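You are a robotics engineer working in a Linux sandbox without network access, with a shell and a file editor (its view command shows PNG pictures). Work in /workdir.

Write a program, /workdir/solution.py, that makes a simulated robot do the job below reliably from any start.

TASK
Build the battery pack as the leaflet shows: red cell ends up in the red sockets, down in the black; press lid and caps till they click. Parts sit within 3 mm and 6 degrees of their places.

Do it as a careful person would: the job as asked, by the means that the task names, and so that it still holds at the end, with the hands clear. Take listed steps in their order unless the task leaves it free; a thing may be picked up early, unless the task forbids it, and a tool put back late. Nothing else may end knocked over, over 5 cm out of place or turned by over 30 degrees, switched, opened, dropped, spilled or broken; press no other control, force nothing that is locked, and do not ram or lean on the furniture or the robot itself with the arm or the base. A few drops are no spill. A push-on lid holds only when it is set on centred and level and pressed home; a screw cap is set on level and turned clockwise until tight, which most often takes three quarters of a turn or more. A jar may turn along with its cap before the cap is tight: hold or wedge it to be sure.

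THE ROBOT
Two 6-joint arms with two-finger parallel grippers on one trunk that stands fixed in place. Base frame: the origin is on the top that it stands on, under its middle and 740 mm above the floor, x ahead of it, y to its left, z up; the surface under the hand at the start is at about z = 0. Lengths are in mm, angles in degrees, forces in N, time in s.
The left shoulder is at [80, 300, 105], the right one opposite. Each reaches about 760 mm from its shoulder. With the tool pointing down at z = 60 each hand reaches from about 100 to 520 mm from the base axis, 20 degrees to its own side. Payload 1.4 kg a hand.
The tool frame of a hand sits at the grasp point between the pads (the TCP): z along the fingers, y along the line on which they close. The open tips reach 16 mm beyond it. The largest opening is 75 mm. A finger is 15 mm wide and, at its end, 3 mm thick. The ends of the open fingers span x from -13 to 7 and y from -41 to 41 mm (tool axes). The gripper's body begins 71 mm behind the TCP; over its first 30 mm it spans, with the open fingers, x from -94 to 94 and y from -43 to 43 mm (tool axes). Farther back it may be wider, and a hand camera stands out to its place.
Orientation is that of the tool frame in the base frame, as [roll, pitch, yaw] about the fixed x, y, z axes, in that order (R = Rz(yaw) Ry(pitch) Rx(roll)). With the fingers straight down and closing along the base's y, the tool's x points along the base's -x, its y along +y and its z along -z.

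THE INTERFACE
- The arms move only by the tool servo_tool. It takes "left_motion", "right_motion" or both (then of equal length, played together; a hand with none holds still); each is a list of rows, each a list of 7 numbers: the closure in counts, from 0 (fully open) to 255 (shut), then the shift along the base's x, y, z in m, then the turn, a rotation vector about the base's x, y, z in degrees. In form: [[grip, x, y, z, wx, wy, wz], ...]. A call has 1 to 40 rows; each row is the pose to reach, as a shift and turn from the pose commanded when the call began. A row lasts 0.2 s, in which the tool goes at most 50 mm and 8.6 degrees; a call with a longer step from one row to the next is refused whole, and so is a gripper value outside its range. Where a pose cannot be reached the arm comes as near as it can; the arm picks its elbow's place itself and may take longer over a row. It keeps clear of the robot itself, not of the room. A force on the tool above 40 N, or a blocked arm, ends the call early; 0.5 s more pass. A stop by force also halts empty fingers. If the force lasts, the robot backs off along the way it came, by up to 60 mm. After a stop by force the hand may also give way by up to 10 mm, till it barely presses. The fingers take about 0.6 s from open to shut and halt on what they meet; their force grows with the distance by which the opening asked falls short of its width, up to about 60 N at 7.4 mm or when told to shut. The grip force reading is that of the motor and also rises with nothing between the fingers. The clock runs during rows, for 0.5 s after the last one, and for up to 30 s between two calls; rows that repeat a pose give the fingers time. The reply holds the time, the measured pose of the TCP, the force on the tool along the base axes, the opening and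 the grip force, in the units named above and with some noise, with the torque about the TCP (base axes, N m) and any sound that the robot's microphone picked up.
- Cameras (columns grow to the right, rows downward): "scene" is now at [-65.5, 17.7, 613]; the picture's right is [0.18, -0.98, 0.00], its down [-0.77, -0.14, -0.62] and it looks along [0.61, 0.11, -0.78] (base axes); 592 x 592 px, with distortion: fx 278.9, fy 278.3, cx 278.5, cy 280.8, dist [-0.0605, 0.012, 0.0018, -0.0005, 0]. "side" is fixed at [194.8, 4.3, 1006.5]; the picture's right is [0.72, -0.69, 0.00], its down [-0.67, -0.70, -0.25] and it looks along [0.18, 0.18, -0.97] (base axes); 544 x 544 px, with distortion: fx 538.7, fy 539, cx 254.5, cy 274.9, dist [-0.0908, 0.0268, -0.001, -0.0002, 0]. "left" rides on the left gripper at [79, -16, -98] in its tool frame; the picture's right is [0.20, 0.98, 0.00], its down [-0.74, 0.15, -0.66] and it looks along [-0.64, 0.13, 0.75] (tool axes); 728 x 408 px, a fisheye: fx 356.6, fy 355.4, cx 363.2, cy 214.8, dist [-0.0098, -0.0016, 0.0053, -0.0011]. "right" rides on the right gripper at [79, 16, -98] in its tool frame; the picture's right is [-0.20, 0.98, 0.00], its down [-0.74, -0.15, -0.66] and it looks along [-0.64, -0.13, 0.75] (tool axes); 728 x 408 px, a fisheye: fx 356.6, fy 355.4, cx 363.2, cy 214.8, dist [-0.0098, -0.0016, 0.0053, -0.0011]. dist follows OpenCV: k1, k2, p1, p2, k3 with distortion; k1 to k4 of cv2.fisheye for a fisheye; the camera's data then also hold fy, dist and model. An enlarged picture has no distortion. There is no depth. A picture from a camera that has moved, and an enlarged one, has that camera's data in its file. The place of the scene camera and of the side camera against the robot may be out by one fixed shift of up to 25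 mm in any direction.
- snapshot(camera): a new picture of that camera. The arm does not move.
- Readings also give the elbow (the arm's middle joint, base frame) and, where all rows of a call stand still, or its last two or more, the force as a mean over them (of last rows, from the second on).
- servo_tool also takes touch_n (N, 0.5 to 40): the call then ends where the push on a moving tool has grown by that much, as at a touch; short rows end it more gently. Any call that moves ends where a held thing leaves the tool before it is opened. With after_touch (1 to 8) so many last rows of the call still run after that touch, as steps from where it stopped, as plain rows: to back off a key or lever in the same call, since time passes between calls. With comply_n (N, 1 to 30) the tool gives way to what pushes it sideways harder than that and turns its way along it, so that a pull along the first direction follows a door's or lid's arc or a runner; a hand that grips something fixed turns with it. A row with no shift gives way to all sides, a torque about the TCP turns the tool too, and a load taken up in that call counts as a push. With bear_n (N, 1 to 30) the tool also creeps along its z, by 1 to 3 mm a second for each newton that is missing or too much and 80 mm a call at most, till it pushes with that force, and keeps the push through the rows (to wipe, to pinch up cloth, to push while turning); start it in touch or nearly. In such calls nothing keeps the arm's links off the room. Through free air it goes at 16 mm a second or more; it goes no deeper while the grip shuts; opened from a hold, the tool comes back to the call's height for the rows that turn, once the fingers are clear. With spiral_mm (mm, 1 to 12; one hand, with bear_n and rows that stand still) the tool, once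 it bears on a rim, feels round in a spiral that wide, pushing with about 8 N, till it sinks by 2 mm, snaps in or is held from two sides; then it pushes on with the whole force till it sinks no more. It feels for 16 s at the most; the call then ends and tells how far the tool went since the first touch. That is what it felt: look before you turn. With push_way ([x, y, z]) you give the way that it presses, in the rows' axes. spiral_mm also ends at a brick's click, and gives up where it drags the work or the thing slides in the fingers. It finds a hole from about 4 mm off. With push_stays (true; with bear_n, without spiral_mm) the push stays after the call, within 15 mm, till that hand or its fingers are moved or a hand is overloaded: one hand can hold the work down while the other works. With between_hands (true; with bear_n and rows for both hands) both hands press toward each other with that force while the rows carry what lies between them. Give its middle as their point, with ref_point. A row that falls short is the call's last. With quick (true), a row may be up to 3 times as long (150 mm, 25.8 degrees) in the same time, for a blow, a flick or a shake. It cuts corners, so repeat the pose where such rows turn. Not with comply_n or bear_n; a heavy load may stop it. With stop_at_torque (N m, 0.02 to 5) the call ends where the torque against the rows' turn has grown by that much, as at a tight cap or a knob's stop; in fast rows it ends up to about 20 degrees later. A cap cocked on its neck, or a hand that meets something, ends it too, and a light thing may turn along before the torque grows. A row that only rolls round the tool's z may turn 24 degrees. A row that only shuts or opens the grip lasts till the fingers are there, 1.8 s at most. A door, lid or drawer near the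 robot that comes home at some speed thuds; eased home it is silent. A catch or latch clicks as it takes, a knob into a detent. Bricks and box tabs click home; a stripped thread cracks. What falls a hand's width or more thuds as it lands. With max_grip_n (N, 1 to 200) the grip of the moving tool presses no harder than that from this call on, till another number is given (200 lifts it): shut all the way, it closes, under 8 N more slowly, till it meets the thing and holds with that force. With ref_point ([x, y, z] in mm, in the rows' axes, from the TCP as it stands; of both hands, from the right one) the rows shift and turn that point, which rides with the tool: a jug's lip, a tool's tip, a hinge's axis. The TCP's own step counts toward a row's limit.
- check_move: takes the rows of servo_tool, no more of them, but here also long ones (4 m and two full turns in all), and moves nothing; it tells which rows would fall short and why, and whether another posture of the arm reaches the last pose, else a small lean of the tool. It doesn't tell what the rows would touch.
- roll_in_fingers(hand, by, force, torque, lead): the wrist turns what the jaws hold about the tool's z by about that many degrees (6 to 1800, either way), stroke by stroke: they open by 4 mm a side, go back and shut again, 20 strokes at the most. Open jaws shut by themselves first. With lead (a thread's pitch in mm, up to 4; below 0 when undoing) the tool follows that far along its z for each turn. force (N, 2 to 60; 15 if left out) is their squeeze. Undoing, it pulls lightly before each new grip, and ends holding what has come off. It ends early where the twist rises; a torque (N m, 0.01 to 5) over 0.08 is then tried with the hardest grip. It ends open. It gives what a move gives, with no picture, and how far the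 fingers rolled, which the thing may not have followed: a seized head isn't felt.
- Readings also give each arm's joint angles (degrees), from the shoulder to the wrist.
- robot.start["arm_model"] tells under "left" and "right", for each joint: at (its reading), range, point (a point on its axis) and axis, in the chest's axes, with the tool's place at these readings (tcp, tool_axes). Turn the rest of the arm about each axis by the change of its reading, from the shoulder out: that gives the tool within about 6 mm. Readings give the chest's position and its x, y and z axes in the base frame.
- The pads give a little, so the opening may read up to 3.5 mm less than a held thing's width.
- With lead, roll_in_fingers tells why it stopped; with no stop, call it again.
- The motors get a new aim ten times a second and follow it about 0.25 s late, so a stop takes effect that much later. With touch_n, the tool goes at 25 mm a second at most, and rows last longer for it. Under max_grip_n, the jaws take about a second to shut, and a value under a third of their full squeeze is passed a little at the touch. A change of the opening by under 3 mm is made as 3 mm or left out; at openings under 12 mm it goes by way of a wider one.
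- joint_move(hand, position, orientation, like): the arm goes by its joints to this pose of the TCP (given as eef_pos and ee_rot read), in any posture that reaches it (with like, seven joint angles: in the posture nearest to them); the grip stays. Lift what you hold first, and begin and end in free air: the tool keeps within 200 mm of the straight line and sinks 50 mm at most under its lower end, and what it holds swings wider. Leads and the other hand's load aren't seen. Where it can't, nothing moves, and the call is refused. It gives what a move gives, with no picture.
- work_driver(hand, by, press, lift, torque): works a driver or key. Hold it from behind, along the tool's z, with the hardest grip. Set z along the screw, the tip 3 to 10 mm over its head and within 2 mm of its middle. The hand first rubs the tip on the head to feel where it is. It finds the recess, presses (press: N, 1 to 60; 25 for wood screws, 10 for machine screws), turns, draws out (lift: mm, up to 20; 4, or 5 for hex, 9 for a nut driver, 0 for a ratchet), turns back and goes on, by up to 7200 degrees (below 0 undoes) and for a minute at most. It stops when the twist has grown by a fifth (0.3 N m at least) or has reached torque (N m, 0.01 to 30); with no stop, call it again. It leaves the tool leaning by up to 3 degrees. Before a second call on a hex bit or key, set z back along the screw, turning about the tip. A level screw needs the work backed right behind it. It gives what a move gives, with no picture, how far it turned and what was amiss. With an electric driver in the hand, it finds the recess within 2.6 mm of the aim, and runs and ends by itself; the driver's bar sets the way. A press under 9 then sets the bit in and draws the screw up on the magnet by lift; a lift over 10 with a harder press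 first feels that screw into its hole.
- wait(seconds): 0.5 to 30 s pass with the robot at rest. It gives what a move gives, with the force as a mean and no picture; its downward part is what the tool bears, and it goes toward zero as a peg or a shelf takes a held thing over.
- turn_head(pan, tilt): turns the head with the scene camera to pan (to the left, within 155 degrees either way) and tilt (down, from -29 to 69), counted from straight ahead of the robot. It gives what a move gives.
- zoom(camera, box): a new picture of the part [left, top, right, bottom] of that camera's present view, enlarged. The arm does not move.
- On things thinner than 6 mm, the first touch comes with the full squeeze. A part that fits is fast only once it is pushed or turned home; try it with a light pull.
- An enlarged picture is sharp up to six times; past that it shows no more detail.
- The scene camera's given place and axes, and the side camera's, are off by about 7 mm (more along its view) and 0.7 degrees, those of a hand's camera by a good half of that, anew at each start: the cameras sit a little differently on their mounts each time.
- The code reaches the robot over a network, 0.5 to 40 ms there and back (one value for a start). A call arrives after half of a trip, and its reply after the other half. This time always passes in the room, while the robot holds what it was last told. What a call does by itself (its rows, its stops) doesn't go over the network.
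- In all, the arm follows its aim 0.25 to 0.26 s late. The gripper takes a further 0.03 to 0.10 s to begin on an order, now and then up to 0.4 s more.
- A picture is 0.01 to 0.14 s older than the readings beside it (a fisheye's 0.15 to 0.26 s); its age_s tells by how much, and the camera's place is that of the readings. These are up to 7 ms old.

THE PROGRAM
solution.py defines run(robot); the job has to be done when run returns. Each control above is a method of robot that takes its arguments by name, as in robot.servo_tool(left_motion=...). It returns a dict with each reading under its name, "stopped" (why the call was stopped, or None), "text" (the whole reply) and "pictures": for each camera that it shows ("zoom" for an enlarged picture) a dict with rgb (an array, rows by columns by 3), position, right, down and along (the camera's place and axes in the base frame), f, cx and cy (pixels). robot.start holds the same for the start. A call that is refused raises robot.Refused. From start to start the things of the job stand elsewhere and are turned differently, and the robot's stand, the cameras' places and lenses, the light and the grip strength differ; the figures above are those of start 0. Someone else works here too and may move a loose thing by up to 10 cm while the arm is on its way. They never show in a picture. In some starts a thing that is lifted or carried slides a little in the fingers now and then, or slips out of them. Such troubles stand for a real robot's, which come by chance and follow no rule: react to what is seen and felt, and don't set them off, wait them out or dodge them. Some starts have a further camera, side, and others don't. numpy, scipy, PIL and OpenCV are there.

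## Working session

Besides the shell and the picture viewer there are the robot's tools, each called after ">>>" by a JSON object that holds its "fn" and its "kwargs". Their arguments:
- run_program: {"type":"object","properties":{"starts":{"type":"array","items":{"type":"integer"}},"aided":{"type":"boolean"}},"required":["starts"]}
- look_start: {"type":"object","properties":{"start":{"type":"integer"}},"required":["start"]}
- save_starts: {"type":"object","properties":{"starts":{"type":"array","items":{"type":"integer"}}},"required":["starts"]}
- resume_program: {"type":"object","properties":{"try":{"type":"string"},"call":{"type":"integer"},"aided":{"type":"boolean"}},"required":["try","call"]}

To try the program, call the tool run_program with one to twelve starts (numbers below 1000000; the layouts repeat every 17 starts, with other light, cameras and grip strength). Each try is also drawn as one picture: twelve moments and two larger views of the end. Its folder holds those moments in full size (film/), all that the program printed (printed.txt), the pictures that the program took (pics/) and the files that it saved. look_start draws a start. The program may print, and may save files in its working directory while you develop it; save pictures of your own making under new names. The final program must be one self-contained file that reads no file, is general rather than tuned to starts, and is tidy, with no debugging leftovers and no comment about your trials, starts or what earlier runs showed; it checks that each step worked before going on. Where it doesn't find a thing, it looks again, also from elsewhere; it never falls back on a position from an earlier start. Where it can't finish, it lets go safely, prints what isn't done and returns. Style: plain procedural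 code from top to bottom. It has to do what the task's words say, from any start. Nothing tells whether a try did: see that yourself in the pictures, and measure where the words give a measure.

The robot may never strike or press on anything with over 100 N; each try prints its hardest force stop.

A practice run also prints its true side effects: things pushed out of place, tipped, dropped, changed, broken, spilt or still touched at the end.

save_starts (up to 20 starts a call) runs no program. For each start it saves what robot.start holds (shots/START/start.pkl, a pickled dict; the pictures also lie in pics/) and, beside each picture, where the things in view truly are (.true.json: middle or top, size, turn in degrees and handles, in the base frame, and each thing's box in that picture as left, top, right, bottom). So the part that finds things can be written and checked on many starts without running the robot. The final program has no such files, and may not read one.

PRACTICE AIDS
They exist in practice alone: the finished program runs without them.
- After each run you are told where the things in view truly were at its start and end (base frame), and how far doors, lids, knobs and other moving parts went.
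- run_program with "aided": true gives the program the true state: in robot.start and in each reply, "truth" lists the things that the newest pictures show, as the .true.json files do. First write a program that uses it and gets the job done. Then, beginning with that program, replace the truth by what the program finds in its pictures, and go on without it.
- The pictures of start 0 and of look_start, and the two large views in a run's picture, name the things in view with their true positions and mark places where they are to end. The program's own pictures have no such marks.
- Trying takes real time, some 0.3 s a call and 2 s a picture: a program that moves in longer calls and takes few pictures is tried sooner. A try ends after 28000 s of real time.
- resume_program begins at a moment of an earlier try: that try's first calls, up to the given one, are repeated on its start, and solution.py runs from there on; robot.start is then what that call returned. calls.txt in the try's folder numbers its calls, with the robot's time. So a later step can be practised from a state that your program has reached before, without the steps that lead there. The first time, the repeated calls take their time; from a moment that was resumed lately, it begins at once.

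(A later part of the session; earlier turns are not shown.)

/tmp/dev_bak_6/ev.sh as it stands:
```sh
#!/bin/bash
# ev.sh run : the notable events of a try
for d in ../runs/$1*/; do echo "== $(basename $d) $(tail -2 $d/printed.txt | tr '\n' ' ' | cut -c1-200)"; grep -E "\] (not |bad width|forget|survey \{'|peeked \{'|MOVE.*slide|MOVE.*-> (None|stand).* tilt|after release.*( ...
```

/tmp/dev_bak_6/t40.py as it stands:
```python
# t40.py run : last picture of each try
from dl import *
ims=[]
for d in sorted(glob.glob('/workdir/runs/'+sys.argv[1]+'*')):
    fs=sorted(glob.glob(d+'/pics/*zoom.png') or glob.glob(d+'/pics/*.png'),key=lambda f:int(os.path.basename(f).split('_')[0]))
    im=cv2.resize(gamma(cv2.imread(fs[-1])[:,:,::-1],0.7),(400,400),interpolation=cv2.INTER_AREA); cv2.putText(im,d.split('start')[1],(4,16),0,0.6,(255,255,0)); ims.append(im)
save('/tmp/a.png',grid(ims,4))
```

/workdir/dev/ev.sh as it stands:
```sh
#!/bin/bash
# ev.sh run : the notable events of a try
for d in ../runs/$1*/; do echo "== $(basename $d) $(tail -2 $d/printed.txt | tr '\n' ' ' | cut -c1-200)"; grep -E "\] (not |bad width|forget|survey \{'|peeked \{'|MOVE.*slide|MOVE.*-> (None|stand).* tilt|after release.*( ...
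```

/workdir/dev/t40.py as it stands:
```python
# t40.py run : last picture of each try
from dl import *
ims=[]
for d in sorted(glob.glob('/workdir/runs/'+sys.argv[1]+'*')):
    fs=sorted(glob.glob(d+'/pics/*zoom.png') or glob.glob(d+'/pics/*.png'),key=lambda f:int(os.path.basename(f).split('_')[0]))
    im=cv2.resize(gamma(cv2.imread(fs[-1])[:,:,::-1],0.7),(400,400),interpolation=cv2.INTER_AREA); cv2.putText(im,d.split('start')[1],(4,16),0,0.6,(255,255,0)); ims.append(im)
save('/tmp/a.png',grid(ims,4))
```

>>> {"fn": "run_program", "kwargs": {"starts": [600,601,602,603,604,605,606,607,608,609,610,611], "aided": true}}

```text
start 600: the program ran to its end; ended at 1427 s after 893 calls; force stops 0; side effects: none; picture: runs/045_start600/film.png
truly, at the start (base frame, mm): cell holder middle [428.0, 239.0, 48.0], turned 36.0 degrees; pack cell middle [516.0, 444.0, 33.0], turned -62.0 degrees; pack cell middle [425.0, 374.0, 33.0], turned 90.0 degrees; pack cell middle [572.0, 497.0, 33.0], turned 22.0 degrees; pack cell middle [624.0, 321.0, 33.0], turned 173.0 degrees; pack cell middle [652.0, 443.0, 38.0], turned -135.0 degrees; pack cell middle [598.0, 445.0, 38.0], turned -135.0 degrees; pack cell middle [573.0, 420.0, 38.0], turned -135.0 degrees; pack cell middle [576.0, 366.0, 38.0], turned -135.0 degrees; contact bridge middle [135.0, 176.0, 12.0], turned -108.0 degrees; contact bridge middle [299.0, 452.0, 12.0], turned 125.0 degrees; contact bridge middle [269.0, -105.0, 12.0], turned -119.0 degrees; contact bridge middle [227.0, 191.0, 12.0], turned -125.0 degrees; balancer board middle [68.0, 78.0, 7.0], turned -98.0 degrees; pack lid middle [190.0, 340.0, 5.0], turned -47.0 degrees; red terminal cap middle [198.0, -85.0, 9.0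], turned 167.0 degrees
truly, at the end (base frame, mm): cell holder middle [420.0, 238.0, 48.0], turned 33.0 degrees; pack cell middle [444.0, 232.0, 40.0], turned -38.0 degrees; pack cell middle [473.0, 251.0, 40.0], turned -145.0 degrees; pack cell middle [415.0, 214.0, 40.0], turned 40.0 degrees; pack cell middle [387.0, 195.0, 40.0], turned -152.0 degrees; pack cell middle [367.0, 226.0, 40.0], turned 146.0 degrees; pack cell middle [396.0, 244.0, 40.0], turned -129.0 degrees; pack cell middle [424.0, 263.0, 40.0], turned -143.0 degrees; pack cell middle [453.0, 281.0, 40.0], turned -136.0 degrees; contact bridge middle [377.0, 211.0, 75.0], turned -147.0 degrees; contact bridge middle [463.0, 266.0, 75.0], turned 33.0 degrees; contact bridge middle [434.0, 248.0, 75.0], turned -147.0 degrees; contact bridge middle [405.0, 229.0, 75.0], turned -147.0 degrees; balancer board middle [511.0, 297.0, 35.0], turned 33.0 degrees; pack lid middle [420.0, 238.0, 92.0], turned 33.0 degrees; red terminal cap middle [340.0, 165.0, 36.0], turned 123.0 degrees
The pack is built.
calls 893 real 1764 clock 1427.0

start 601: the program ran to its end; ended at 1621 s after 900 calls; force stops 0; side effects: none; picture: runs/045_start601/film.png
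truly, at the start (base frame, mm): cell holder middle [356.0, 30.0, 48.0], turned 6.0 degrees; pack cell middle [96.0, -146.0, 33.0], turned -139.0 degrees; pack cell middle [366.0, 129.0, 33.0], turned -123.0 degrees; pack cell middle [128.0, 25.0, 33.0], turned -127.0 degrees; pack cell middle [54.0, -69.0, 33.0], turned 107.0 degrees; pack cell middle [69.0, 145.0, 38.0], turned 4.0 degrees; pack cell middle [107.0, 107.0, 38.0], turned 4.0 degrees; pack cell middle [143.0, 109.0, 38.0], turned 4.0 degrees; pack cell middle [177.0, 151.0, 38.0], turned 4.0 degrees; contact bridge middle [417.0, 197.0, 12.0], turned 61.0 degrees; contact bridge middle [643.0, 114.0, 12.0], turned 176.0 degrees; contact bridge middle [691.0, 184.0, 12.0], turned -91.0 degrees; contact bridge middle [685.0, -45.0, 12.0], turned -36.0 degrees; balancer board middle [370.0, -122.0, 7.0], turned -58.0 degrees; pack lid middle [380.0, -62.0, 5.0], turned 0.0 degrees; red terminal cap middle [625.0, 11.0, 9.0], turned 23.0 degrees
truly, at the end (base frame, mm): cell holder middle [356.0, 30.0, 48.0], turned 6.0 degrees; pack cell middle [307.0, 6.0, 40.0], turned -177.0 degrees; pack cell middle [340.0, 10.0, 40.0], turned -86.0 degrees; pack cell middle [408.0, 17.0, 40.0], turned -179.0 degrees; pack cell middle [374.0, 14.0, 40.0], turned 22.0 degrees; pack cell middle [371.0, 49.0, 40.0], turned -69.0 degrees; pack cell middle [303.0, 42.0, 40.0], turned -56.0 degrees; pack cell middle [337.0, 46.0, 40.0], turned -28.0 degrees; pack cell middle [404.0, 53.0, 40.0], turned 33.0 degrees; contact bridge middle [406.0, 35.0, 75.0], turned 6.0 degrees; contact bridge middle [372.0, 31.0, 75.0], turned -174.0 degrees; contact bridge middle [305.0, 24.0, 75.0], turned -174.0 degrees; contact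 bridge middle [339.0, 28.0, 75.0], turned 6.0 degrees; balancer board middle [464.0, 41.0, 35.0], turned 6.0 degrees; pack lid middle [356.0, 30.0, 92.0], turned 6.0 degrees; red terminal cap middle [251.0, 0.0, 36.0], turned 166.0 degrees
The pack is built.
calls 900 real 1886 clock 1620.8

start 602: the program ran to its end; ended at 1349 s after 809 calls; force stops 0; side effects: none; picture: runs/045_start602/film.png
truly, at the start (base frame, mm): cell holder middle [450.0, 174.0, 48.0], turned -79.0 degrees; pack cell middle [492.0, 468.0, 33.0], turned 141.0 degrees; pack cell middle [729.0, 259.0, 33.0], turned 74.0 degrees; pack cell middle [569.0, 539.0, 33.0], turned 0.0 degrees; pack cell middle [671.0, 250.0, 33.0], turned -40.0 degrees; pack cell middle [615.0, 359.0, 38.0], turned -157.0 degrees; pack cell middle [566.0, 381.0, 38.0], turned -157.0 degrees; pack cell middle [533.0, 367.0, 38.0], turned -157.0 degrees; pack cell middle [516.0, 316.0, 38.0], turned -157.0 degrees; contact bridge middle [170.0, 175.0, 12.0], turned -113.0 degrees; contact bridge middle [305.0, -85.0, 12.0], turned 147.0 degrees; contact bridge middle [215.0, 55.0, 12.0], turned 90.0 degrees; contact bridge middle [250.0, 295.0, 12.0], turned -41.0 degrees; balancer board middle [283.0, 234.0, 7.0], turned -66.0 degrees; pack lid middle [339.0, 385.0, 5.0], turned 101.0 degrees; red terminal cap middle [94.0, 16.0, 9.0], turned 79.0 degrees
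truly, at the end (base frame, mm): cell holder middle [450.0, 174.0, 48.0], turned -79.0 degrees; pack cell middle [458.0, 227.0, 40.0], turned -129.0 degrees; pack cell middle [422.0, 220.0, 40.0], turned 91.0 degrees; pack cell middle [442.0, 120.0, 40.0], turned -52.0 degrees; pack cell middle [435.0, 154.0, 40.0], turned -29.0 degrees; pack cell middle [464.0, 194.0, 40.0], turned 147.0 degrees; pack cell middle [429.0, 187.0, 40.0], turned 41.0 degrees; pack cell middle [471.0, 161.0, 40.0], turned 130.0 degrees; pack cell middle [477.0, 127.0, 40.0], turned 130.0 degrees; contact bridge middle [440.0, 224.0, 75.0], turned -79.0 degrees; contact bridge middle [447.0, 191.0, 75.0], turned -78.0 degrees; contact bridge middle [460.0, 124.0, 75.0], turned 101.0 degrees; contact bridge middle [453.0, 157.0, 75.0], turned -79.0 degrees; balancer board middle [471.0, 68.0, 35.0], turned 101.0 degrees; pack lid middle [450.0, 174.0, 92.0], turned -79.0 degrees; red terminal cap middle [411.0, 275.0, 36.0], turned 41.0 degrees
The cell slipped in the left hand.
The pack is built.
calls 809 real 1572 clock 1349.3

start 603: the program ran to its end; ended at 1503 s after 860 calls; force stops 0; side effects: none; picture: runs/045_start603/film.png
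truly, at the start (base frame, mm): cell holder middle [377.0, 221.0, 48.0], turned -142.0 degrees; pack cell middle [562.0, 189.0, 33.0], turned 59.0 degrees; pack cell middle [654.0, 480.0, 33.0], turned -162.0 degrees; pack cell middle [569.0, 507.0, 33.0], turned -79.0 degrees; pack cell middle [481.0, 204.0, 33.0], turned 81.0 degrees; pack cell middle [587.0, 404.0, 38.0], turned -132.0 degrees; pack cell middle [533.0, 403.0, 38.0], turned -132.0 degrees; pack cell middle [509.0, 377.0, 38.0], turned -132.0 degrees; pack cell middle [515.0, 323.0, 38.0], turned -132.0 degrees; contact bridge middle [244.0, 111.0, 12.0], turned -154.0 degrees; contact bridge middle [2.0, -113.0, 12.0], turned -155.0 degrees; contact bridge middle [352.0, -223.0, 12.0], turned -79.0 degrees; contact bridge middle [270.0, -100.0, 12.0], turned 43.0 degrees; balancer board middle [410.0, 66.0, 7.0], turned -164.0 degrees; pack lid middle [205.0, 305.0, 5.0], turned 49.0 degrees; red terminal cap middle [477.0, 136.0, 9.0], turned -162.0 degrees
truly, at the end (base frame, mm): cell holder middle [377.0, 221.0, 48.0], turned -142.0 degrees; pack cell middle [380.0, 246.0, 40.0], turned 99.0 degrees; pack cell middle [326.0, 204.0, 40.0], turned 135.0 degrees; pack cell middle [353.0, 225.0, 40.0], turned -70.0 degrees; pack cell middle [407.0, 267.0, 40.0], turned 120.0 degrees; pack cell middle [349.0, 176.0, 40.0], turned -114.0 degrees; pack cell middle [375.0, 197.0, 40.0], turned -111.0 degrees; pack cell middle [402.0, 217.0, 40.0], turned -136.0 degrees; pack cell middle [429.0, 238.0, 40.0], turned -85.0 degrees; contact bridge middle [418.0, 253.0, 75.0], turned -142.0 degrees; contact bridge middle [364.0, 211.0, 75.0], turned 38.0 degrees; contact bridge middle [338.0,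 190.0, 75.0], turned 38.0 degrees; contact bridge middle [391.0, 232.0, 75.0], turned 38.0 degrees; balancer board middle [291.0, 154.0, 35.0], turned 38.0 degrees; pack lid middle [377.0, 221.0, 92.0], turned 38.0 degrees; red terminal cap middle [451.0, 301.0, 36.0], turned 23.0 degrees
The pack is built.
calls 860 real 1768 clock 1503.2

start 604: the program ran to its end; ended at 1270 s after 776 calls; force stops 0; side effects: none; picture: runs/045_start604/film.png
truly, at the start (base frame, mm): cell holder middle [366.0, -242.0, 48.0], turned -45.0 degrees; pack cell middle [173.0, -337.0, 33.0], turned -179.0 degrees; pack cell middle [114.0, -172.0, 33.0], turned 146.0 degrees; pack cell middle [126.0, 33.0, 33.0], turned 89.0 degrees; pack cell middle [365.0, -96.0, 33.0], turned -77.0 degrees; pack cell middle [283.0, 66.0, 38.0], turned -65.0 degrees; pack cell middle [262.0, 17.0, 38.0], turned -65.0 degrees; pack cell middle [278.0, -16.0, 38.0], turned -65.0 degrees; pack cell middle [329.0, -31.0, 38.0], turned -65.0 degrees; contact bridge middle [644.0, -387.0, 12.0], turned 83.0 degrees; contact bridge middle [484.0, -392.0, 12.0], turned 160.0 degrees; contact bridge middle [429.0, -115.0, 12.0], turned -47.0 degrees; contact bridge middle [571.0, -622.0, 12.0], turned 4.0 degrees; balancer board middle [274.0, -308.0, 7.0], turned -31.0 degrees; pack lid middle [293.0, -489.0, 5.0], turned -162.0 degrees; red terminal cap middle [687.0, -493.0, 9.0], turned 82.0 degrees
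truly, at the end (base frame, mm): cell holder middle [366.0, -242.0, 48.0], turned -45.0 degrees; pack cell middle [317.0, -218.0, 40.0], turned -165.0 degrees; pack cell middle [342.0, -243.0, 40.0], turned 71.0 degrees; pack cell middle [389.0, -291.0, 40.0], turned -14.0 degrees; pack cell middle [366.0, -267.0, 40.0], turned -137.0 degrees; pack cell middle [391.0, -241.0, 40.0], turned -166.0 degrees; pack cell middle [343.0, -193.0, 40.0], turned -151.0 degrees; pack cell middle [367.0, -217.0, 40.0], turned 156.0 degrees; pack cell middle [415.0, -265.0, 40.0], turned 105.0 degrees; contact bridge middle [354.0, -230.0, 75.0], turned 136.0 degrees; contact bridge middle [379.0, -254.0, 75.0], turned 135.0 degrees; contact bridge middle [402.0, -278.0, 75.0], turned -45.0 degrees; contact bridge middle [330.0, -206.0, 75.0], turned -46.0 degrees; balancer board middle [443.0, -319.0, 35.0], turned -45.0 degrees; pack lid middle [366.0, -242.0, 92.0], turned 135.0 degrees; red terminal cap middle [278.0, -179.0, 36.0], turned 60.0 degrees
The pack is built.
calls 776 real 1535 clock 1269.9

start 605: the program ran to its end; ended at 1304 s after 758 calls; force stops 0; side effects: none; picture: runs/045_start605/film.png
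truly, at the start (base frame, mm): cell holder middle [409.0, 51.0, 48.0], turned 135.0 degrees; pack cell middle [262.0, 285.0, 33.0], turned -26.0 degrees; pack cell middle [252.0, 360.0, 33.0], turned -7.0 degrees; pack cell middle [313.0, 409.0, 33.0], turned 113.0 degrees; pack cell middle [486.0, 242.0, 33.0], turned 57.0 degrees; pack cell middle [398.0, 324.0, 38.0], turned -90.0 degrees; pack cell middle [358.0, 288.0, 38.0], turned -90.0 degrees; pack cell middle [358.0, 252.0, 38.0], turned -90.0 degrees; pack cell middle [398.0, 216.0, 38.0], turned -90.0 degrees; contact bridge middle [374.0, -331.0, 12.0], turned 131.0 degrees; contact bridge middle [225.0, -150.0, 12.0], turned -172.0 degrees; contact bridge middle [400.0, -438.0, 12.0], turned 141.0 degrees; contact bridge middle [335.0, -118.0, 12.0], turned 127.0 degrees; balancer board middle [345.0, -235.0, 7.0], turned -26.0 degrees; pack lid middle [154.0, 41.0, 5.0], turned -109.0 degrees; red terminal cap middle [255.0, 44.0, 9.0], turned 91.0 degrees
truly, at the end (base frame, mm): cell holder middle [409.0, 51.0, 48.0], turned 135.0 degrees; pack cell middle [386.0, 100.0, 40.0], turned -75.0 degrees; pack cell middle [410.0, 76.0, 40.0], turned -107.0 degrees; pack cell middle [434.0, 52.0, 40.0], turned 26.0 degrees; pack cell middle [458.0, 28.0, 40.0], turned 26.0 degrees; pack cell middle [408.0, 26.0, 40.0], turned -135.0 degrees; pack cell middle [360.0, 74.0, 40.0], turned -131.0 degrees; pack cell middle [384.0, 50.0, 40.0], turned -69.0 degrees; pack cell middle [432.0, 2.0, 40.0], turned -106.0 degrees; contact bridge middle [373.0, 87.0, 75.0], turned 135.0 degrees; contact bridge middle [397.0, 63.0, 75.0], turned 135.0 degrees; contact bridge middle [421.0, 39.0, 75.0], turned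 135.0 degrees; contact bridge middle [445.0, 15.0, 75.0], turned 135.0 degrees; balancer board middle [333.0, 128.0, 35.0], turned -44.0 degrees; pack lid middle [409.0, 51.0, 92.0], turned -45.0 degrees; red terminal cap middle [497.0, -12.0, 36.0], turned -180.0 degrees
The pack is built.
calls 758 real 1469 clock 1304.3

start 606: the program ran to its end; ended at 1306 s after 765 calls; force stops 0; side effects: none; picture: runs/045_start606/film.png
truly, at the start (base frame, mm): cell holder middle [387.0, -267.0, 48.0], turned -46.0 degrees; pack cell middle [192.0, -382.0, 33.0], turned -9.0 degrees; pack cell middle [466.0, -226.0, 33.0], turned 140.0 degrees; pack cell middle [178.0, -204.0, 33.0], turned -1.0 degrees; pack cell middle [264.0, 13.0, 33.0], turned -69.0 degrees; pack cell middle [185.0, 8.0, 38.0], turned -55.0 degrees; pack cell middle [173.0, -45.0, 38.0], turned -55.0 degrees; pack cell middle [194.0, -74.0, 38.0], turned -55.0 degrees; pack cell middle [248.0, -80.0, 38.0], turned -55.0 degrees; contact bridge middle [560.0, -631.0, 12.0], turned -166.0 degrees; contact bridge middle [517.0, -391.0, 12.0], turned 103.0 degrees; contact bridge middle [452.0, -481.0, 12.0], turned -159.0 degrees; contact bridge middle [704.0, -480.0, 12.0], turned -88.0 degrees; balancer board middle [638.0, -376.0, 7.0], turned -65.0 degrees; pack lid middle [261.0, -320.0, 5.0], turned -45.0 degrees; red terminal cap middle [480.0, -164.0, 9.0], turned 36.0 degrees
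truly, at the end (base frame, mm): cell holder middle [387.0, -267.0, 48.0], turned -46.0 degrees; pack cell middle [362.0, -267.0, 40.0], turned 11.0 degrees; pack cell middle [386.0, -292.0, 40.0], turned 91.0 degrees; pack cell middle [338.0, -243.0, 40.0], turned -35.0 degrees; pack cell middle [410.0, -316.0, 40.0], turned -165.0 degrees; pack cell middle [411.0, -267.0, 40.0], turned -167.0 degrees; pack cell middle [388.0, -242.0, 40.0], turned 166.0 degrees; pack cell middle [364.0, -218.0, 40.0], turned -165.0 degrees; pack cell middle [435.0, -291.0, 40.0], turned 105.0 degrees; contact bridge middle [374.0, -255.0, 75.0], turned -46.0 degrees; contact bridge middle [422.0, -303.0, 75.0], turned 135.0 degrees; contact bridge middle [399.0, -279.0, 75.0], turned -46.0 degrees; contact bridge middle [351.0, -231.0, 75.0], turned -46.0 degrees; balancer board middle [463.0, -345.0, 35.0], turned -46.0 degrees; pack lid middle [387.0, -267.0, 92.0], turned -46.0 degrees; red terminal cap middle [299.0, -203.0, 36.0], turned 43.0 degrees
The pack is built.
calls 765 real 1552 clock 1305.5

start 607: the program ran to its end; ended at 1614 s after 937 calls; force stops 0; side effects: none; picture: runs/045_start607/film.png
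truly, at the start (base frame, mm): cell holder middle [380.0, 38.0, 48.0], turned 0.0 degrees; pack cell middle [300.0, -147.0, 33.0], turned -124.0 degrees; pack cell middle [171.0, -49.0, 33.0], turned -156.0 degrees; pack cell middle [382.0, 192.0, 33.0], turned 84.0 degrees; pack cell middle [312.0, -92.0, 33.0], turned -180.0 degrees; pack cell middle [85.0, 98.0, 38.0], turned 23.0 degrees; pack cell middle [134.0, 75.0, 38.0], turned 23.0 degrees; pack cell middle [167.0, 89.0, 38.0], turned 23.0 degrees; pack cell middle [184.0, 140.0, 38.0], turned 23.0 degrees; contact bridge middle [762.0, 102.0, 12.0], turned -45.0 degrees; contact bridge middle [628.0, -45.0, 12.0], turned -161.0 degrees; contact bridge middle [442.0, 153.0, 12.0], turned -48.0 degrees; contact bridge middle [500.0, -177.0, 12.0], turned -64.0 degrees; balancer board middle [689.0, 183.0, 7.0], turned -14.0 degrees; pack lid middle [443.0, -70.0, 5.0], turned -7.0 degrees; red terminal cap middle [625.0, 67.0, 9.0], turned 162.0 degrees
truly, at the end (base frame, mm): cell holder middle [380.0, 38.0, 48.0], turned 0.0 degrees; pack cell middle [329.0, 20.0, 40.0], turned -154.0 degrees; pack cell middle [397.0, 20.0, 40.0], turned -80.0 degrees; pack cell middle [431.0, 20.0, 40.0], turned 95.0 degrees; pack cell middle [363.0, 20.0, 40.0], turned 165.0 degrees; pack cell middle [397.0, 56.0, 40.0], turned 106.0 degrees; pack cell middle [329.0, 56.0, 40.0], turned 92.0 degrees; pack cell middle [363.0, 56.0, 40.0], turned 3.0 degrees; pack cell middle [431.0, 56.0, 40.0], turned 72.0 degrees; contact bridge middle [329.0, 38.0, 75.0], turned -1.0 degrees; contact bridge middle [363.0, 38.0, 75.0], turned -180.0 degrees; contact bridge middle [431.0, 38.0, 75.0], turned 0.0 degrees; contact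 bridge middle [397.0, 38.0, 75.0], turned 0.0 degrees; balancer board middle [488.0, 38.0, 35.0], turned 0.0 degrees; pack lid middle [380.0, 38.0, 92.0], turned 0.0 degrees; red terminal cap middle [273.0, 20.0, 36.0], turned 105.0 degrees
The pack is built.
calls 937 real 1864 clock 1613.6

start 608: the program ran to its end; ended at 1322 s after 782 calls; force stops 0; side effects: none; picture: runs/045_start608/film.png
truly, at the start (base frame, mm): cell holder middle [361.0, -234.0, 48.0], turned -44.0 degrees; pack cell middle [254.0, -111.0, 33.0], turned 8.0 degrees; pack cell middle [267.0, -254.0, 33.0], turned 74.0 degrees; pack cell middle [165.0, -95.0, 33.0], turned 10.0 degrees; pack cell middle [217.0, -56.0, 33.0], turned -3.0 degrees; pack cell middle [250.0, 54.0, 38.0], turned -41.0 degrees; pack cell middle [251.0, 0.0, 38.0], turned -41.0 degrees; pack cell middle [278.0, -23.0, 38.0], turned -41.0 degrees; pack cell middle [331.0, -17.0, 38.0], turned -41.0 degrees; contact bridge middle [530.0, -225.0, 12.0], turned 90.0 degrees; contact bridge middle [437.0, -478.0, 12.0], turned -77.0 degrees; contact bridge middle [710.0, -332.0, 12.0], turned 173.0 degrees; contact bridge middle [635.0, -624.0, 12.0], turned -40.0 degrees; balancer board middle [435.0, -116.0, 7.0], turned 57.0 degrees; pack lid middle [243.0, -365.0, 5.0], turned -76.0 degrees; red terminal cap middle [657.0, -539.0, 9.0], turned 21.0 degrees
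truly, at the end (base frame, mm): cell holder middle [361.0, -234.0, 48.0], turned -44.0 degrees; pack cell middle [361.0, -259.0, 40.0], turned -68.0 degrees; pack cell middle [312.0, -211.0, 40.0], turned 25.0 degrees; pack cell middle [337.0, -235.0, 40.0], turned -83.0 degrees; pack cell middle [386.0, -282.0, 40.0], turned -94.0 degrees; pack cell middle [337.0, -185.0, 40.0], turned -134.0 degrees; pack cell middle [411.0, -256.0, 40.0], turned -104.0 degrees; pack cell middle [387.0, -233.0, 40.0], turned -139.0 degrees; pack cell middle [361.0, -209.0, 40.0], turned -135.0 degrees; contact bridge middle [374.0, -246.0, 75.0], turned 136.0 degrees; contact bridge middle [399.0, -269.0, 75.0], turned -44.0 degrees; contact bridge middle [325.0, -198.0, 75.0], turned 136.0 degrees; contact bridge middle [349.0, -222.0, 75.0], turned -44.0 degrees; balancer board middle [440.0, -308.0, 35.0], turned 136.0 degrees; pack lid middle [361.0, -234.0, 92.0], turned -44.0 degrees; red terminal cap middle [272.0, -173.0, 36.0], turned 64.0 degrees
The board slipped in the right hand.
The pack is built.
calls 782 real 1556 clock 1322.0

start 609: the program ran to its end; ended at 1294 s after 786 calls; force stops 0; side effects: none; picture: runs/045_start609/film.png
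truly, at the start (base frame, mm): cell holder middle [388.0, 194.0, 48.0], turned -137.0 degrees; pack cell middle [515.0, 171.0, 33.0], turned -2.0 degrees; pack cell middle [544.0, 442.0, 33.0], turned -26.0 degrees; pack cell middle [452.0, 91.0, 33.0], turned -167.0 degrees; pack cell middle [464.0, 459.0, 33.0], turned -179.0 degrees; pack cell middle [694.0, 356.0, 38.0], turned -122.0 degrees; pack cell middle [641.0, 346.0, 38.0], turned -122.0 degrees; pack cell middle [622.0, 315.0, 38.0], turned -122.0 degrees; pack cell middle [637.0, 264.0, 38.0], turned -122.0 degrees; contact bridge middle [230.0, -9.0, 12.0], turned -3.0 degrees; contact bridge middle [326.0, -112.0, 12.0], turned -81.0 degrees; contact bridge middle [143.0, 169.0, 12.0], turned -135.0 degrees; contact bridge middle [109.0, -83.0, 12.0], turned 10.0 degrees; balancer board middle [390.0, 27.0, 7.0], turned -73.0 degrees; pack lid middle [251.0, 406.0, 5.0], turned 30.0 degrees; red terminal cap middle [415.0, 114.0, 9.0], turned -84.0 degrees
truly, at the end (base frame, mm): cell holder middle [388.0, 194.0, 48.0], turned -137.0 degrees; pack cell middle [363.0, 196.0, 40.0], turned 45.0 degrees; pack cell middle [338.0, 173.0, 40.0], turned -144.0 degrees; pack cell middle [388.0, 219.0, 40.0], turned -92.0 degrees; pack cell middle [413.0, 242.0, 40.0], turned 179.0 degrees; pack cell middle [363.0, 147.0, 40.0], turned 175.0 degrees; pack cell middle [388.0, 169.0, 40.0], turned -78.0 degrees; pack cell middle [437.0, 216.0, 40.0], turned -76.0 degrees; pack cell middle [413.0, 193.0, 40.0], turned -93.0 degrees; contact bridge middle [400.0, 206.0, 75.0], turned 43.0 degrees; contact bridge middle [375.0, 183.0, 75.0], turned -137.0 degrees; contact bridge middle [350.0, 160.0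, 75.0], turned -137.0 degrees; contact bridge middle [425.0, 229.0, 75.0], turned 43.0 degrees; balancer board middle [308.0, 120.0, 35.0], turned 43.0 degrees; pack lid middle [388.0, 194.0, 92.0], turned 43.0 degrees; red terminal cap middle [454.0, 280.0, 36.0], turned 14.0 degrees
The pack is built.
calls 786 real 1541 clock 1294.3

start 610: the program ran to its end; ended at 1342 s after 805 calls; force stops 0; side effects: none; picture: runs/045_start610/film.png
truly, at the start (base frame, mm): cell holder middle [279.0, 345.0, 48.0], turned 146.0 degrees; pack cell middle [417.0, 384.0, 33.0], turned 179.0 degrees; pack cell middle [495.0, 500.0, 33.0], turned -35.0 degrees; pack cell middle [452.0, 283.0, 33.0], turned 150.0 degrees; pack cell middle [247.0, 194.0, 33.0], turned -176.0 degrees; pack cell middle [626.0, 431.0, 38.0], turned -141.0 degrees; pack cell middle [573.0, 440.0, 38.0], turned -141.0 degrees; pack cell middle [545.0, 417.0, 38.0], turned -141.0 degrees; pack cell middle [542.0, 363.0, 38.0], turned -141.0 degrees; contact bridge middle [155.0, 235.0, 12.0], turned 10.0 degrees; contact bridge middle [168.0, -52.0, 12.0], turned 108.0 degrees; contact bridge middle [351.0, 95.0, 12.0], turned 20.0 degrees; contact bridge middle [131.0, 31.0, 12.0], turned -95.0 degrees; balancer board middle [418.0, 161.0, 7.0], turned 38.0 degrees; pack lid middle [354.0, 559.0, 5.0], turned -147.0 degrees; red terminal cap middle [360.0, 203.0, 9.0], turned -118.0 degrees
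truly, at the end (base frame, mm): cell holder middle [279.0, 345.0, 48.0], turned 145.0 degrees; pack cell middle [303.0, 350.0, 40.0], turned 131.0 degrees; pack cell middle [247.0, 389.0, 40.0], turned -56.0 degrees; pack cell middle [275.0, 370.0, 40.0], turned 113.0 degrees; pack cell middle [331.0, 331.0, 40.0], turned -49.0 degrees; pack cell middle [227.0, 359.0, 40.0], turned -91.0 degrees; pack cell middle [255.0, 340.0, 40.0], turned 169.0 degrees; pack cell middle [283.0, 321.0, 40.0], turned 172.0 degrees; pack cell middle [311.0, 301.0, 40.0], turned -164.0 degrees; contact bridge middle [237.0, 374.0, 75.0], turned -34.0 degrees; contact bridge middle [265.0, 354.0, 75.0], turned -34.0 degrees; contact bridge middle [321.0, 316.0, 75.0], turned 146.0 degrees; contact bridge middle [293.0, 336.0, 75.0], turned -34.0 degrees; balancer board middle [190.0, 406.0, 35.0], turned -35.0 degrees; pack lid middle [279.0, 345.0, 92.0], turned 146.0 degrees; red terminal cap middle [377.0, 299.0, 36.0], turned -3.0 degrees
The cell slipped in the left hand.
The board slipped in the left hand.
The pack is built.
calls 805 real 1541 clock 1342.0

start 611: the program ran to its end; ended at 1251 s after 742 calls; force stops 0; side effects: none; picture: runs/045_start611/film.png
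truly, at the start (base frame, mm): cell holder middle [354.0, 244.0, 48.0], turned -129.0 degrees; pack cell middle [668.0, 263.0, 33.0], turned 137.0 degrees; pack cell middle [492.0, 401.0, 33.0], turned 54.0 degrees; pack cell middle [514.0, 567.0, 33.0], turned -37.0 degrees; pack cell middle [487.0, 330.0, 33.0], turned 86.0 degrees; pack cell middle [630.0, 423.0, 38.0], turned -139.0 degrees; pack cell middle [577.0, 429.0, 38.0], turned -139.0 degrees; pack cell middle [550.0, 406.0, 38.0], turned -139.0 degrees; pack cell middle [549.0, 352.0, 38.0], turned -139.0 degrees; contact bridge middle [105.0, -90.0, 12.0], turned -117.0 degrees; contact bridge middle [432.0, 53.0, 12.0], turned 51.0 degrees; contact bridge middle [484.0, 139.0, 12.0], turned -51.0 degrees; contact bridge middle [246.0, 39.0, 12.0], turned -55.0 degrees; balancer board middle [524.0, 262.0, 7.0], turned 44.0 degrees; pack lid middle [337.0, 423.0, 5.0], turned -151.0 degrees; red terminal cap middle [193.0, 58.0, 9.0], turned -28.0 degrees
truly, at the end (base frame, mm): cell holder middle [354.0, 244.0, 48.0], turned -129.0 degrees; pack cell middle [308.0, 216.0, 40.0], turned 105.0 degrees; pack cell middle [351.0, 269.0, 40.0], turned 95.0 degrees; pack cell middle [330.0, 242.0, 40.0], turned -32.0 degrees; pack cell middle [373.0, 295.0, 40.0], turned 120.0 degrees; pack cell middle [335.0, 193.0, 40.0], turned 149.0 degrees; pack cell middle [357.0, 219.0, 40.0], turned -123.0 degrees; pack cell middle [379.0, 246.0, 40.0], turned -122.0 degrees; pack cell middle [400.0, 272.0, 40.0], turned -80.0 degrees; contact bridge middle [343.0, 231.0, 75.0], turned -129.0 degrees; contact bridge middle [386.0, 284.0, 75.0], turned 50.0 degrees; contact bridge middle [322.0, 205.0,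 75.0], turned -129.0 degrees; contact bridge middle [365.0, 257.0, 75.0], turned 50.0 degrees; balancer board middle [285.0, 161.0, 35.0], turned 50.0 degrees; pack lid middle [354.0, 244.0, 92.0], turned -129.0 degrees; red terminal cap middle [408.0, 338.0, 36.0], turned 36.0 degrees
The lid slipped in the left hand.
The pack is built.
calls 742 real 1503 clock 1251.2
```

```bash
cd /workdir/dev; cat ../solution.py | head -5; grep -h "came along" ../runs/045_*/trace.txt | awk '{print $4}' | sort | uniq -c; grep "came along" ../runs/045_*/trace.txt | grep -v " rack " | cut -c9-150 | head -20; echo; grep "rest?" ../runs/045_*/trace.txt | grep -v False | cut -c9-100 | head -30; grep -c "rest?" ../runs/045_*/trace.txt | tr '\n' ' '
```

```text
import sys; sys.path.insert(0,'/workdir/dev')
import dl
def run(robot): dl.dev_run(robot,None)
     48 rack
      7 stand
045_start600/trace.txt:[553] came along? stand [[0.72, -0.74], [0.38, 14.56], [0.3, 20.08]] board
045_start601/trace.txt:[636] came along? stand [[0.66, -1.17], [0.64, -1.42], [0.15, 21.94]] board
045_start602/trace.txt:[605] came along? stand [[0.7, 0.18], [0.32, 8.6], [0.21, 17.77]] board
045_start604/trace.txt:[552] came along? stand [[0.61, -0.04], [0.57, -0.15], [0.19, 20.33]] board
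045_start606/trace.txt:[547] came along? stand [[0.72, -0.89], [0.7, -1.09], [0.29, 7.9]] board
045_start607/trace.txt:[630] came along? stand [[0.78, 0.07], [0.77, 0.18], [0.78, 0.32]] board
045_start608/trace.txt:[508] came along? stand [[0.66, 0.09], [0.62, -0.12], [0.21, 18.97]] board

../runs/045_start600/trace.txt:2 ../runs/045_start601/trace.txt:4 ../runs/045_start602/trace.txt:4 ../runs/045_start603/trace.txt:3 ../runs/045_start604/trace.txt:6 ../runs/045_start605/trace.txt:10 ../runs/045_start606/trace.txt:5 ../runs/045_start607/trace.txt:18 ../runs/045_start608/trace.txt:16 ../runs/045_start609/trace.txt:10 ../runs/045_start610/trace.txt:2 ../runs/045_start611/trace.txt:3 
```

```bash
cd /workdir/dev; OMP_NUM_THREADS=1 python t41.py 045; OMP_NUM_THREADS=1 python t40.py 045; ./ev.sh 045 90 | grep -v "pressing" | uniq -f1 -c | cut -c5-110 | head -150
```

```text
600 dict_values([1, 8, 4, 1, 1, 1]) worst 0.8 mm 0 deg BdBdBdBdRuRuRuRu snaps [633, 804, 886] maxF 25
601 dict_values([1, 8, 4, 1, 1, 1]) worst 1.2 mm 2 deg BdBdBdBdRuRuRuRu snaps [719, 832, 894] maxF 19
602 dict_values([1, 8, 4, 1, 1, 1]) worst 1.1 mm 1 deg BdBdBdBdRuRuRuRu snaps [688, 752, 804] maxF 26
603 dict_values([1, 8, 4, 1, 1, 1]) worst 1.3 mm 3 deg BdBdBdBdRuRuRuRu snaps [553, 646, 849] maxF 23
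604 dict_values([1, 8, 4, 1, 1, 1]) worst 1.0 mm 3 deg BdBdBdBdRuRuRuRu snaps [624, 720, 769] maxF 21
605 dict_values([1, 8, 4, 1, 1, 1]) worst 0.7 mm 1 deg BdBdBdBdRuRuRuRu snaps [581, 694, 747] maxF 16
606 dict_values([1, 8, 4, 1, 1, 1]) worst 1.2 mm 3 deg BdBdBdBdRuRuRuRu snaps [614, 700, 758] maxF 21
607 dict_values([1, 8, 4, 1, 1, 1]) worst 0.0 mm 1 deg BdBdBdBdRuRuRuRu snaps [708, 825, 931] maxF 24
608 dict_values([1, 8, 4, 1, 1, 1]) worst 1.7 mm 0 deg BdBdBdBdRuRuRuRu snaps [576, 695, 776] maxF 20
609 dict_values([1, 8, 4, 1, 1, 1]) worst 1.1 mm 3 deg BdBdBdBdRuRuRuRu snaps [598, 695, 777] maxF 25
610 dict_values([1, 8, 4, 1, 1, 1]) worst 1.1 mm 1 deg BdBdBdBdRuRuRuRu snaps [644, 704, 799] maxF 17
611 dict_values([1, 8, 4, 1, 1, 1]) worst 1.4 mm 1 deg BdBdBdBdRuRuRuRu snaps [580, 638, 734] maxF 23
  1 == 045_start600 The pack is built. calls 893 real 1764 clock 1427.0 
  1 [372] forget bridge [224 195 0]
  1 [372] NSW bridge True True inf 0
  1 [478] MOVE right board None [70 108 6] -> None [389. -249 7.] tilt 5 5
  1 [508] MOVE right board None [343 -294 6] -> stand [328 75 5] tilt 34 55
  1 [722] not placed red_cap
  1 [807] MOVE left black_cap None [438 95 8] -> None [149 -60. 9] tilt 5 5
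  1 == 045_start601 The pack is built. calls 900 real 1886 clock 1620.8 
  1 [45] forget black_cap [-50 -53 9]
  1 [71] survey {'black_cap': 1}
  1 [461] MOVE right bridge 3 None [698 -55 0] slide [-138 -80. 0.] tilt 52
  1 [490] forget bridge 3 [698 -55 0]
  1 [530] MOVE right board None [366 -103 7] -> stand [585 124 5] tilt 26 65
  1 [559] not placed board
  1 [581] MOVE left board None [223 -104 7] -> stand [578 133 5] tilt 33 55
  1 [725] MOVE right red_cap None [633 11 8] slide [-49 -49 0.] tilt 60
  1 [745] forget red_cap [633 11 8]
  1 [746] MOVE left red_cap None [596 -26 9] -> None [149 -15 9] tilt 48 48
  2 [873] after release black_cap None 0
  1 == 045_start602 The pack is built. calls 809 real 1572 clock 1349.3 
  1 [115] not ready high cell 8
  1 [117] forget cell 8 [570 364 122]
  1 [166] MOVE left cell None [496 468 32] -> None [210. -195. 9] tilt 50 40
  1 [517] MOVE left board None [276 255 6] -> None [173 18. 7.] tilt 6 5
  1 [550] MOVE right board None [173 18 6] -> stand [332 -6 5] tilt 30 60
  1 == 045_start603 The pack is built. calls 860 real 1768 clock 1503.2 
  1 [559] MOVE left red_cap None [478 134 8] -> None [360. 434 9] tilt 4 5
  1 [649] MOVE left black_cap None [173 5 8] -> None [225. 75. 11] tilt 50 40
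  1 [654] forget black_cap [173 5 8]
  1 [654] NSW black_cap True False inf 0
  2 [654] MOVE left black_cap None [138 72 8] -> None [318 508 13] tilt 32 40
  1 [672] MOVE left black_cap None [139 72 8] -> None [318 508 13] tilt 32 40
  1 [684] MOVE left black_cap None [139 72 8] slide [30 17 0.] tilt 0
  1 [701] forget black_cap [138 72 8]
  1 [702] MOVE left black_cap None [168 90 9] -> None [318 508 13] tilt 38 34
  1 [707] NSW black_cap False True 0 0
  1 [708] MOVE left black_cap None [168 90 9] -> None [318 508 13] tilt 38 34
  1 [711] NSW black_cap False True 0 0
  1 [712] MOVE left black_cap None [168 90 8] -> None [318 508 13] tilt 38 34
  1 [715] NSW black_cap False True 0 0
  1 [716] MOVE left black_cap None [168 90 8] slide [24 24 0.] tilt 0
  1 [729] forget black_cap [168 90 8]
  1 [730] MOVE left black_cap None [191 115 9] -> None [149 60. 9] tilt 2 2
  1 [762] MOVE right black_cap None [149 59 8] -> None [162 -12 13] tilt 31 40
  1 == 045_start604 The pack is built. calls 776 real 1535 clock 1269.9 
  1 [470] MOVE right board None [249 -293 6] -> None [231 -123. 7.] tilt 0 0
  1 [505] MOVE right board None [231 -122 6] -> stand [570 -312 5] tilt 30 60
  1 [630] MOVE right red_cap None [687 -497 8] -> None [135 -89 9] tilt 45 45
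  1 [634] forget red_cap [687 -497 8]
  1 [634] NSW red_cap True False inf 0
  1 [637] MOVE right red_cap None [646 -457 8] -> None [329 -555 9] tilt 35 35
  1 == 045_start605 The pack is built. calls 758 real 1469 clock 1304.3 
  1 [389] forget bridge [226 -146 0]
  1 [389] NSW bridge True False inf 0
  1 [462] MOVE right board None [322 -217 6] -> None [286. -174 7.] tilt 5 5
  1 [587] MOVE left red_cap None [253 47 8] -> None [225 14 9] tilt 15 15
  1 [732] after release black_cap None 0
  1 == 045_start606 The pack is built. calls 765 real 1552 clock 1305.5 
  1 [40] forget cell 8 [-122 33 9]
  2 [50] forget cell 8 [-98 26 9]
  1 [466] MOVE right board None [620 -350 6] -> None [374. -99 7.] tilt 45 45
  1 [501] MOVE right board None [374 -99 6] -> stand [561 -309 5] tilt 30 60
  1 [619] MOVE right red_cap None [472 -164 8] -> None [359 -435 9] tilt 0 0
  2 [682] after release red_cap None 0
  2 [741] after release black_cap None 0
  1 == 045_start607 The pack is built. calls 937 real 1864 clock 1613.6 
  1 [434] MOVE left bridge 3 None [779 94 -0] slide [-63 -63 0.] tilt 66
  1 [460] forget bridge 3 [778 95 0]
  1 [464] MOVE left bridge 3 None [722 40 0] slide [-80. -138 0.] tilt 52
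  1 [493] forget bridge 3 [722 40 0]
  1 [536] MOVE left board None [679 184 6] -> None [241. -95 7.] tilt 48 48
  1 [574] MOVE left board None [293 132 6] -> stand [586 128 5] tilt 25 65
  1 [616] NSW board True True 1 1
  1 [714] MOVE left red_cap None [642 62 8] slide [-51 -30. 0.] tilt 38
  1 [731] forget red_cap [641 60 8]
  1 [732] MOVE right red_cap None [589 29 9] -> None [270. -164 9] tilt 45 45
  1 [828] MOVE left black_cap None [620 203 8] slide [-160. 0. 0.] tilt 30
  1 [845] forget black_cap [620 203 8]
  1 [846] MOVE left black_cap None [458 204 9] -> None [165 -44 9] tilt 5 5
  1 == 045_start608 The pack is built. calls 782 real 1556 clock 1322.0 
  1 [427] MOVE right board None [425 -144 6] -> None [316. -594 7.] tilt 5 5
  1 [441] not ready high board
  1 [444] forget board [327 -594 9]
  1 [454] MOVE right board None [386 -620 7] -> stand [572 -315 5] tilt 35 55
  1 [582] MOVE right red_cap None [660 -547 8] slide [-154 41 0.] tilt 45
  1 [599] forget red_cap [660 -547 8]
  1 [600] MOVE right red_cap None [508 -505 9] -> None [134 90. 9] tilt 20 20
  1 [698] MOVE right black_cap None [652 -422 8] -> None [345. 120 9] tilt 40 40
  1 == 045_start609 The pack is built. calls 786 real 1541 clock 1294.3 
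  1 [464] MOVE right board None [371 55 6] -> None [306 -168. 7.] tilt 0 0
  1 [555] forget holder [376 199 0]
  1 [555] not placed lid
  1 [604] MOVE left red_cap None [404 118 8] -> None [314 510 9] tilt 4 5
  1 [698] MOVE left black_cap None [137 35 8] -> None [163 -18 13] tilt 28 44
  1 == 045_start610 The pack is built. calls 805 real 1541 clock 1342.0 
  1 [123] forget cell 8 [570 446 66]
  1 [479] MOVE left board None [395 146 6] -> None [143 -33. 7.] tilt 0 0
  1 [492] not ready high board
  1 [494] forget board [401 130 57]
  1 [503] MOVE left board None [391 138 7] -> None [404. 410 7.] tilt 15 15
  1 [580] MOVE left lid None [348 562 9] slide [-24 -24 0.] tilt 10
  1 [594] forget lid [348 562 9]
  1 [707] MOVE left black_cap None [326 168 8] -> None [165 -14 9] tilt 0 0
  1 == 045_start611 The pack is built. calls 742 real 1503 clock 1251.2 
  1 [446] MOVE left board None [501 249 6] -> None [331. 609 7.] tilt 10 10
  1 [532] forget lid [333 427 11]
  1 [641] MOVE left black_cap None [239 313 9] -> None [224 -14 9] tilt 3 4
  1 [645] forget black_cap [239 313 9]
  1 [645] NSW black_cap True False inf 0
  1 [645] MOVE left black_cap None [255 367 9] -> None [147 12 13] tilt 32 40
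  2 [715] after release black_cap None 0
```

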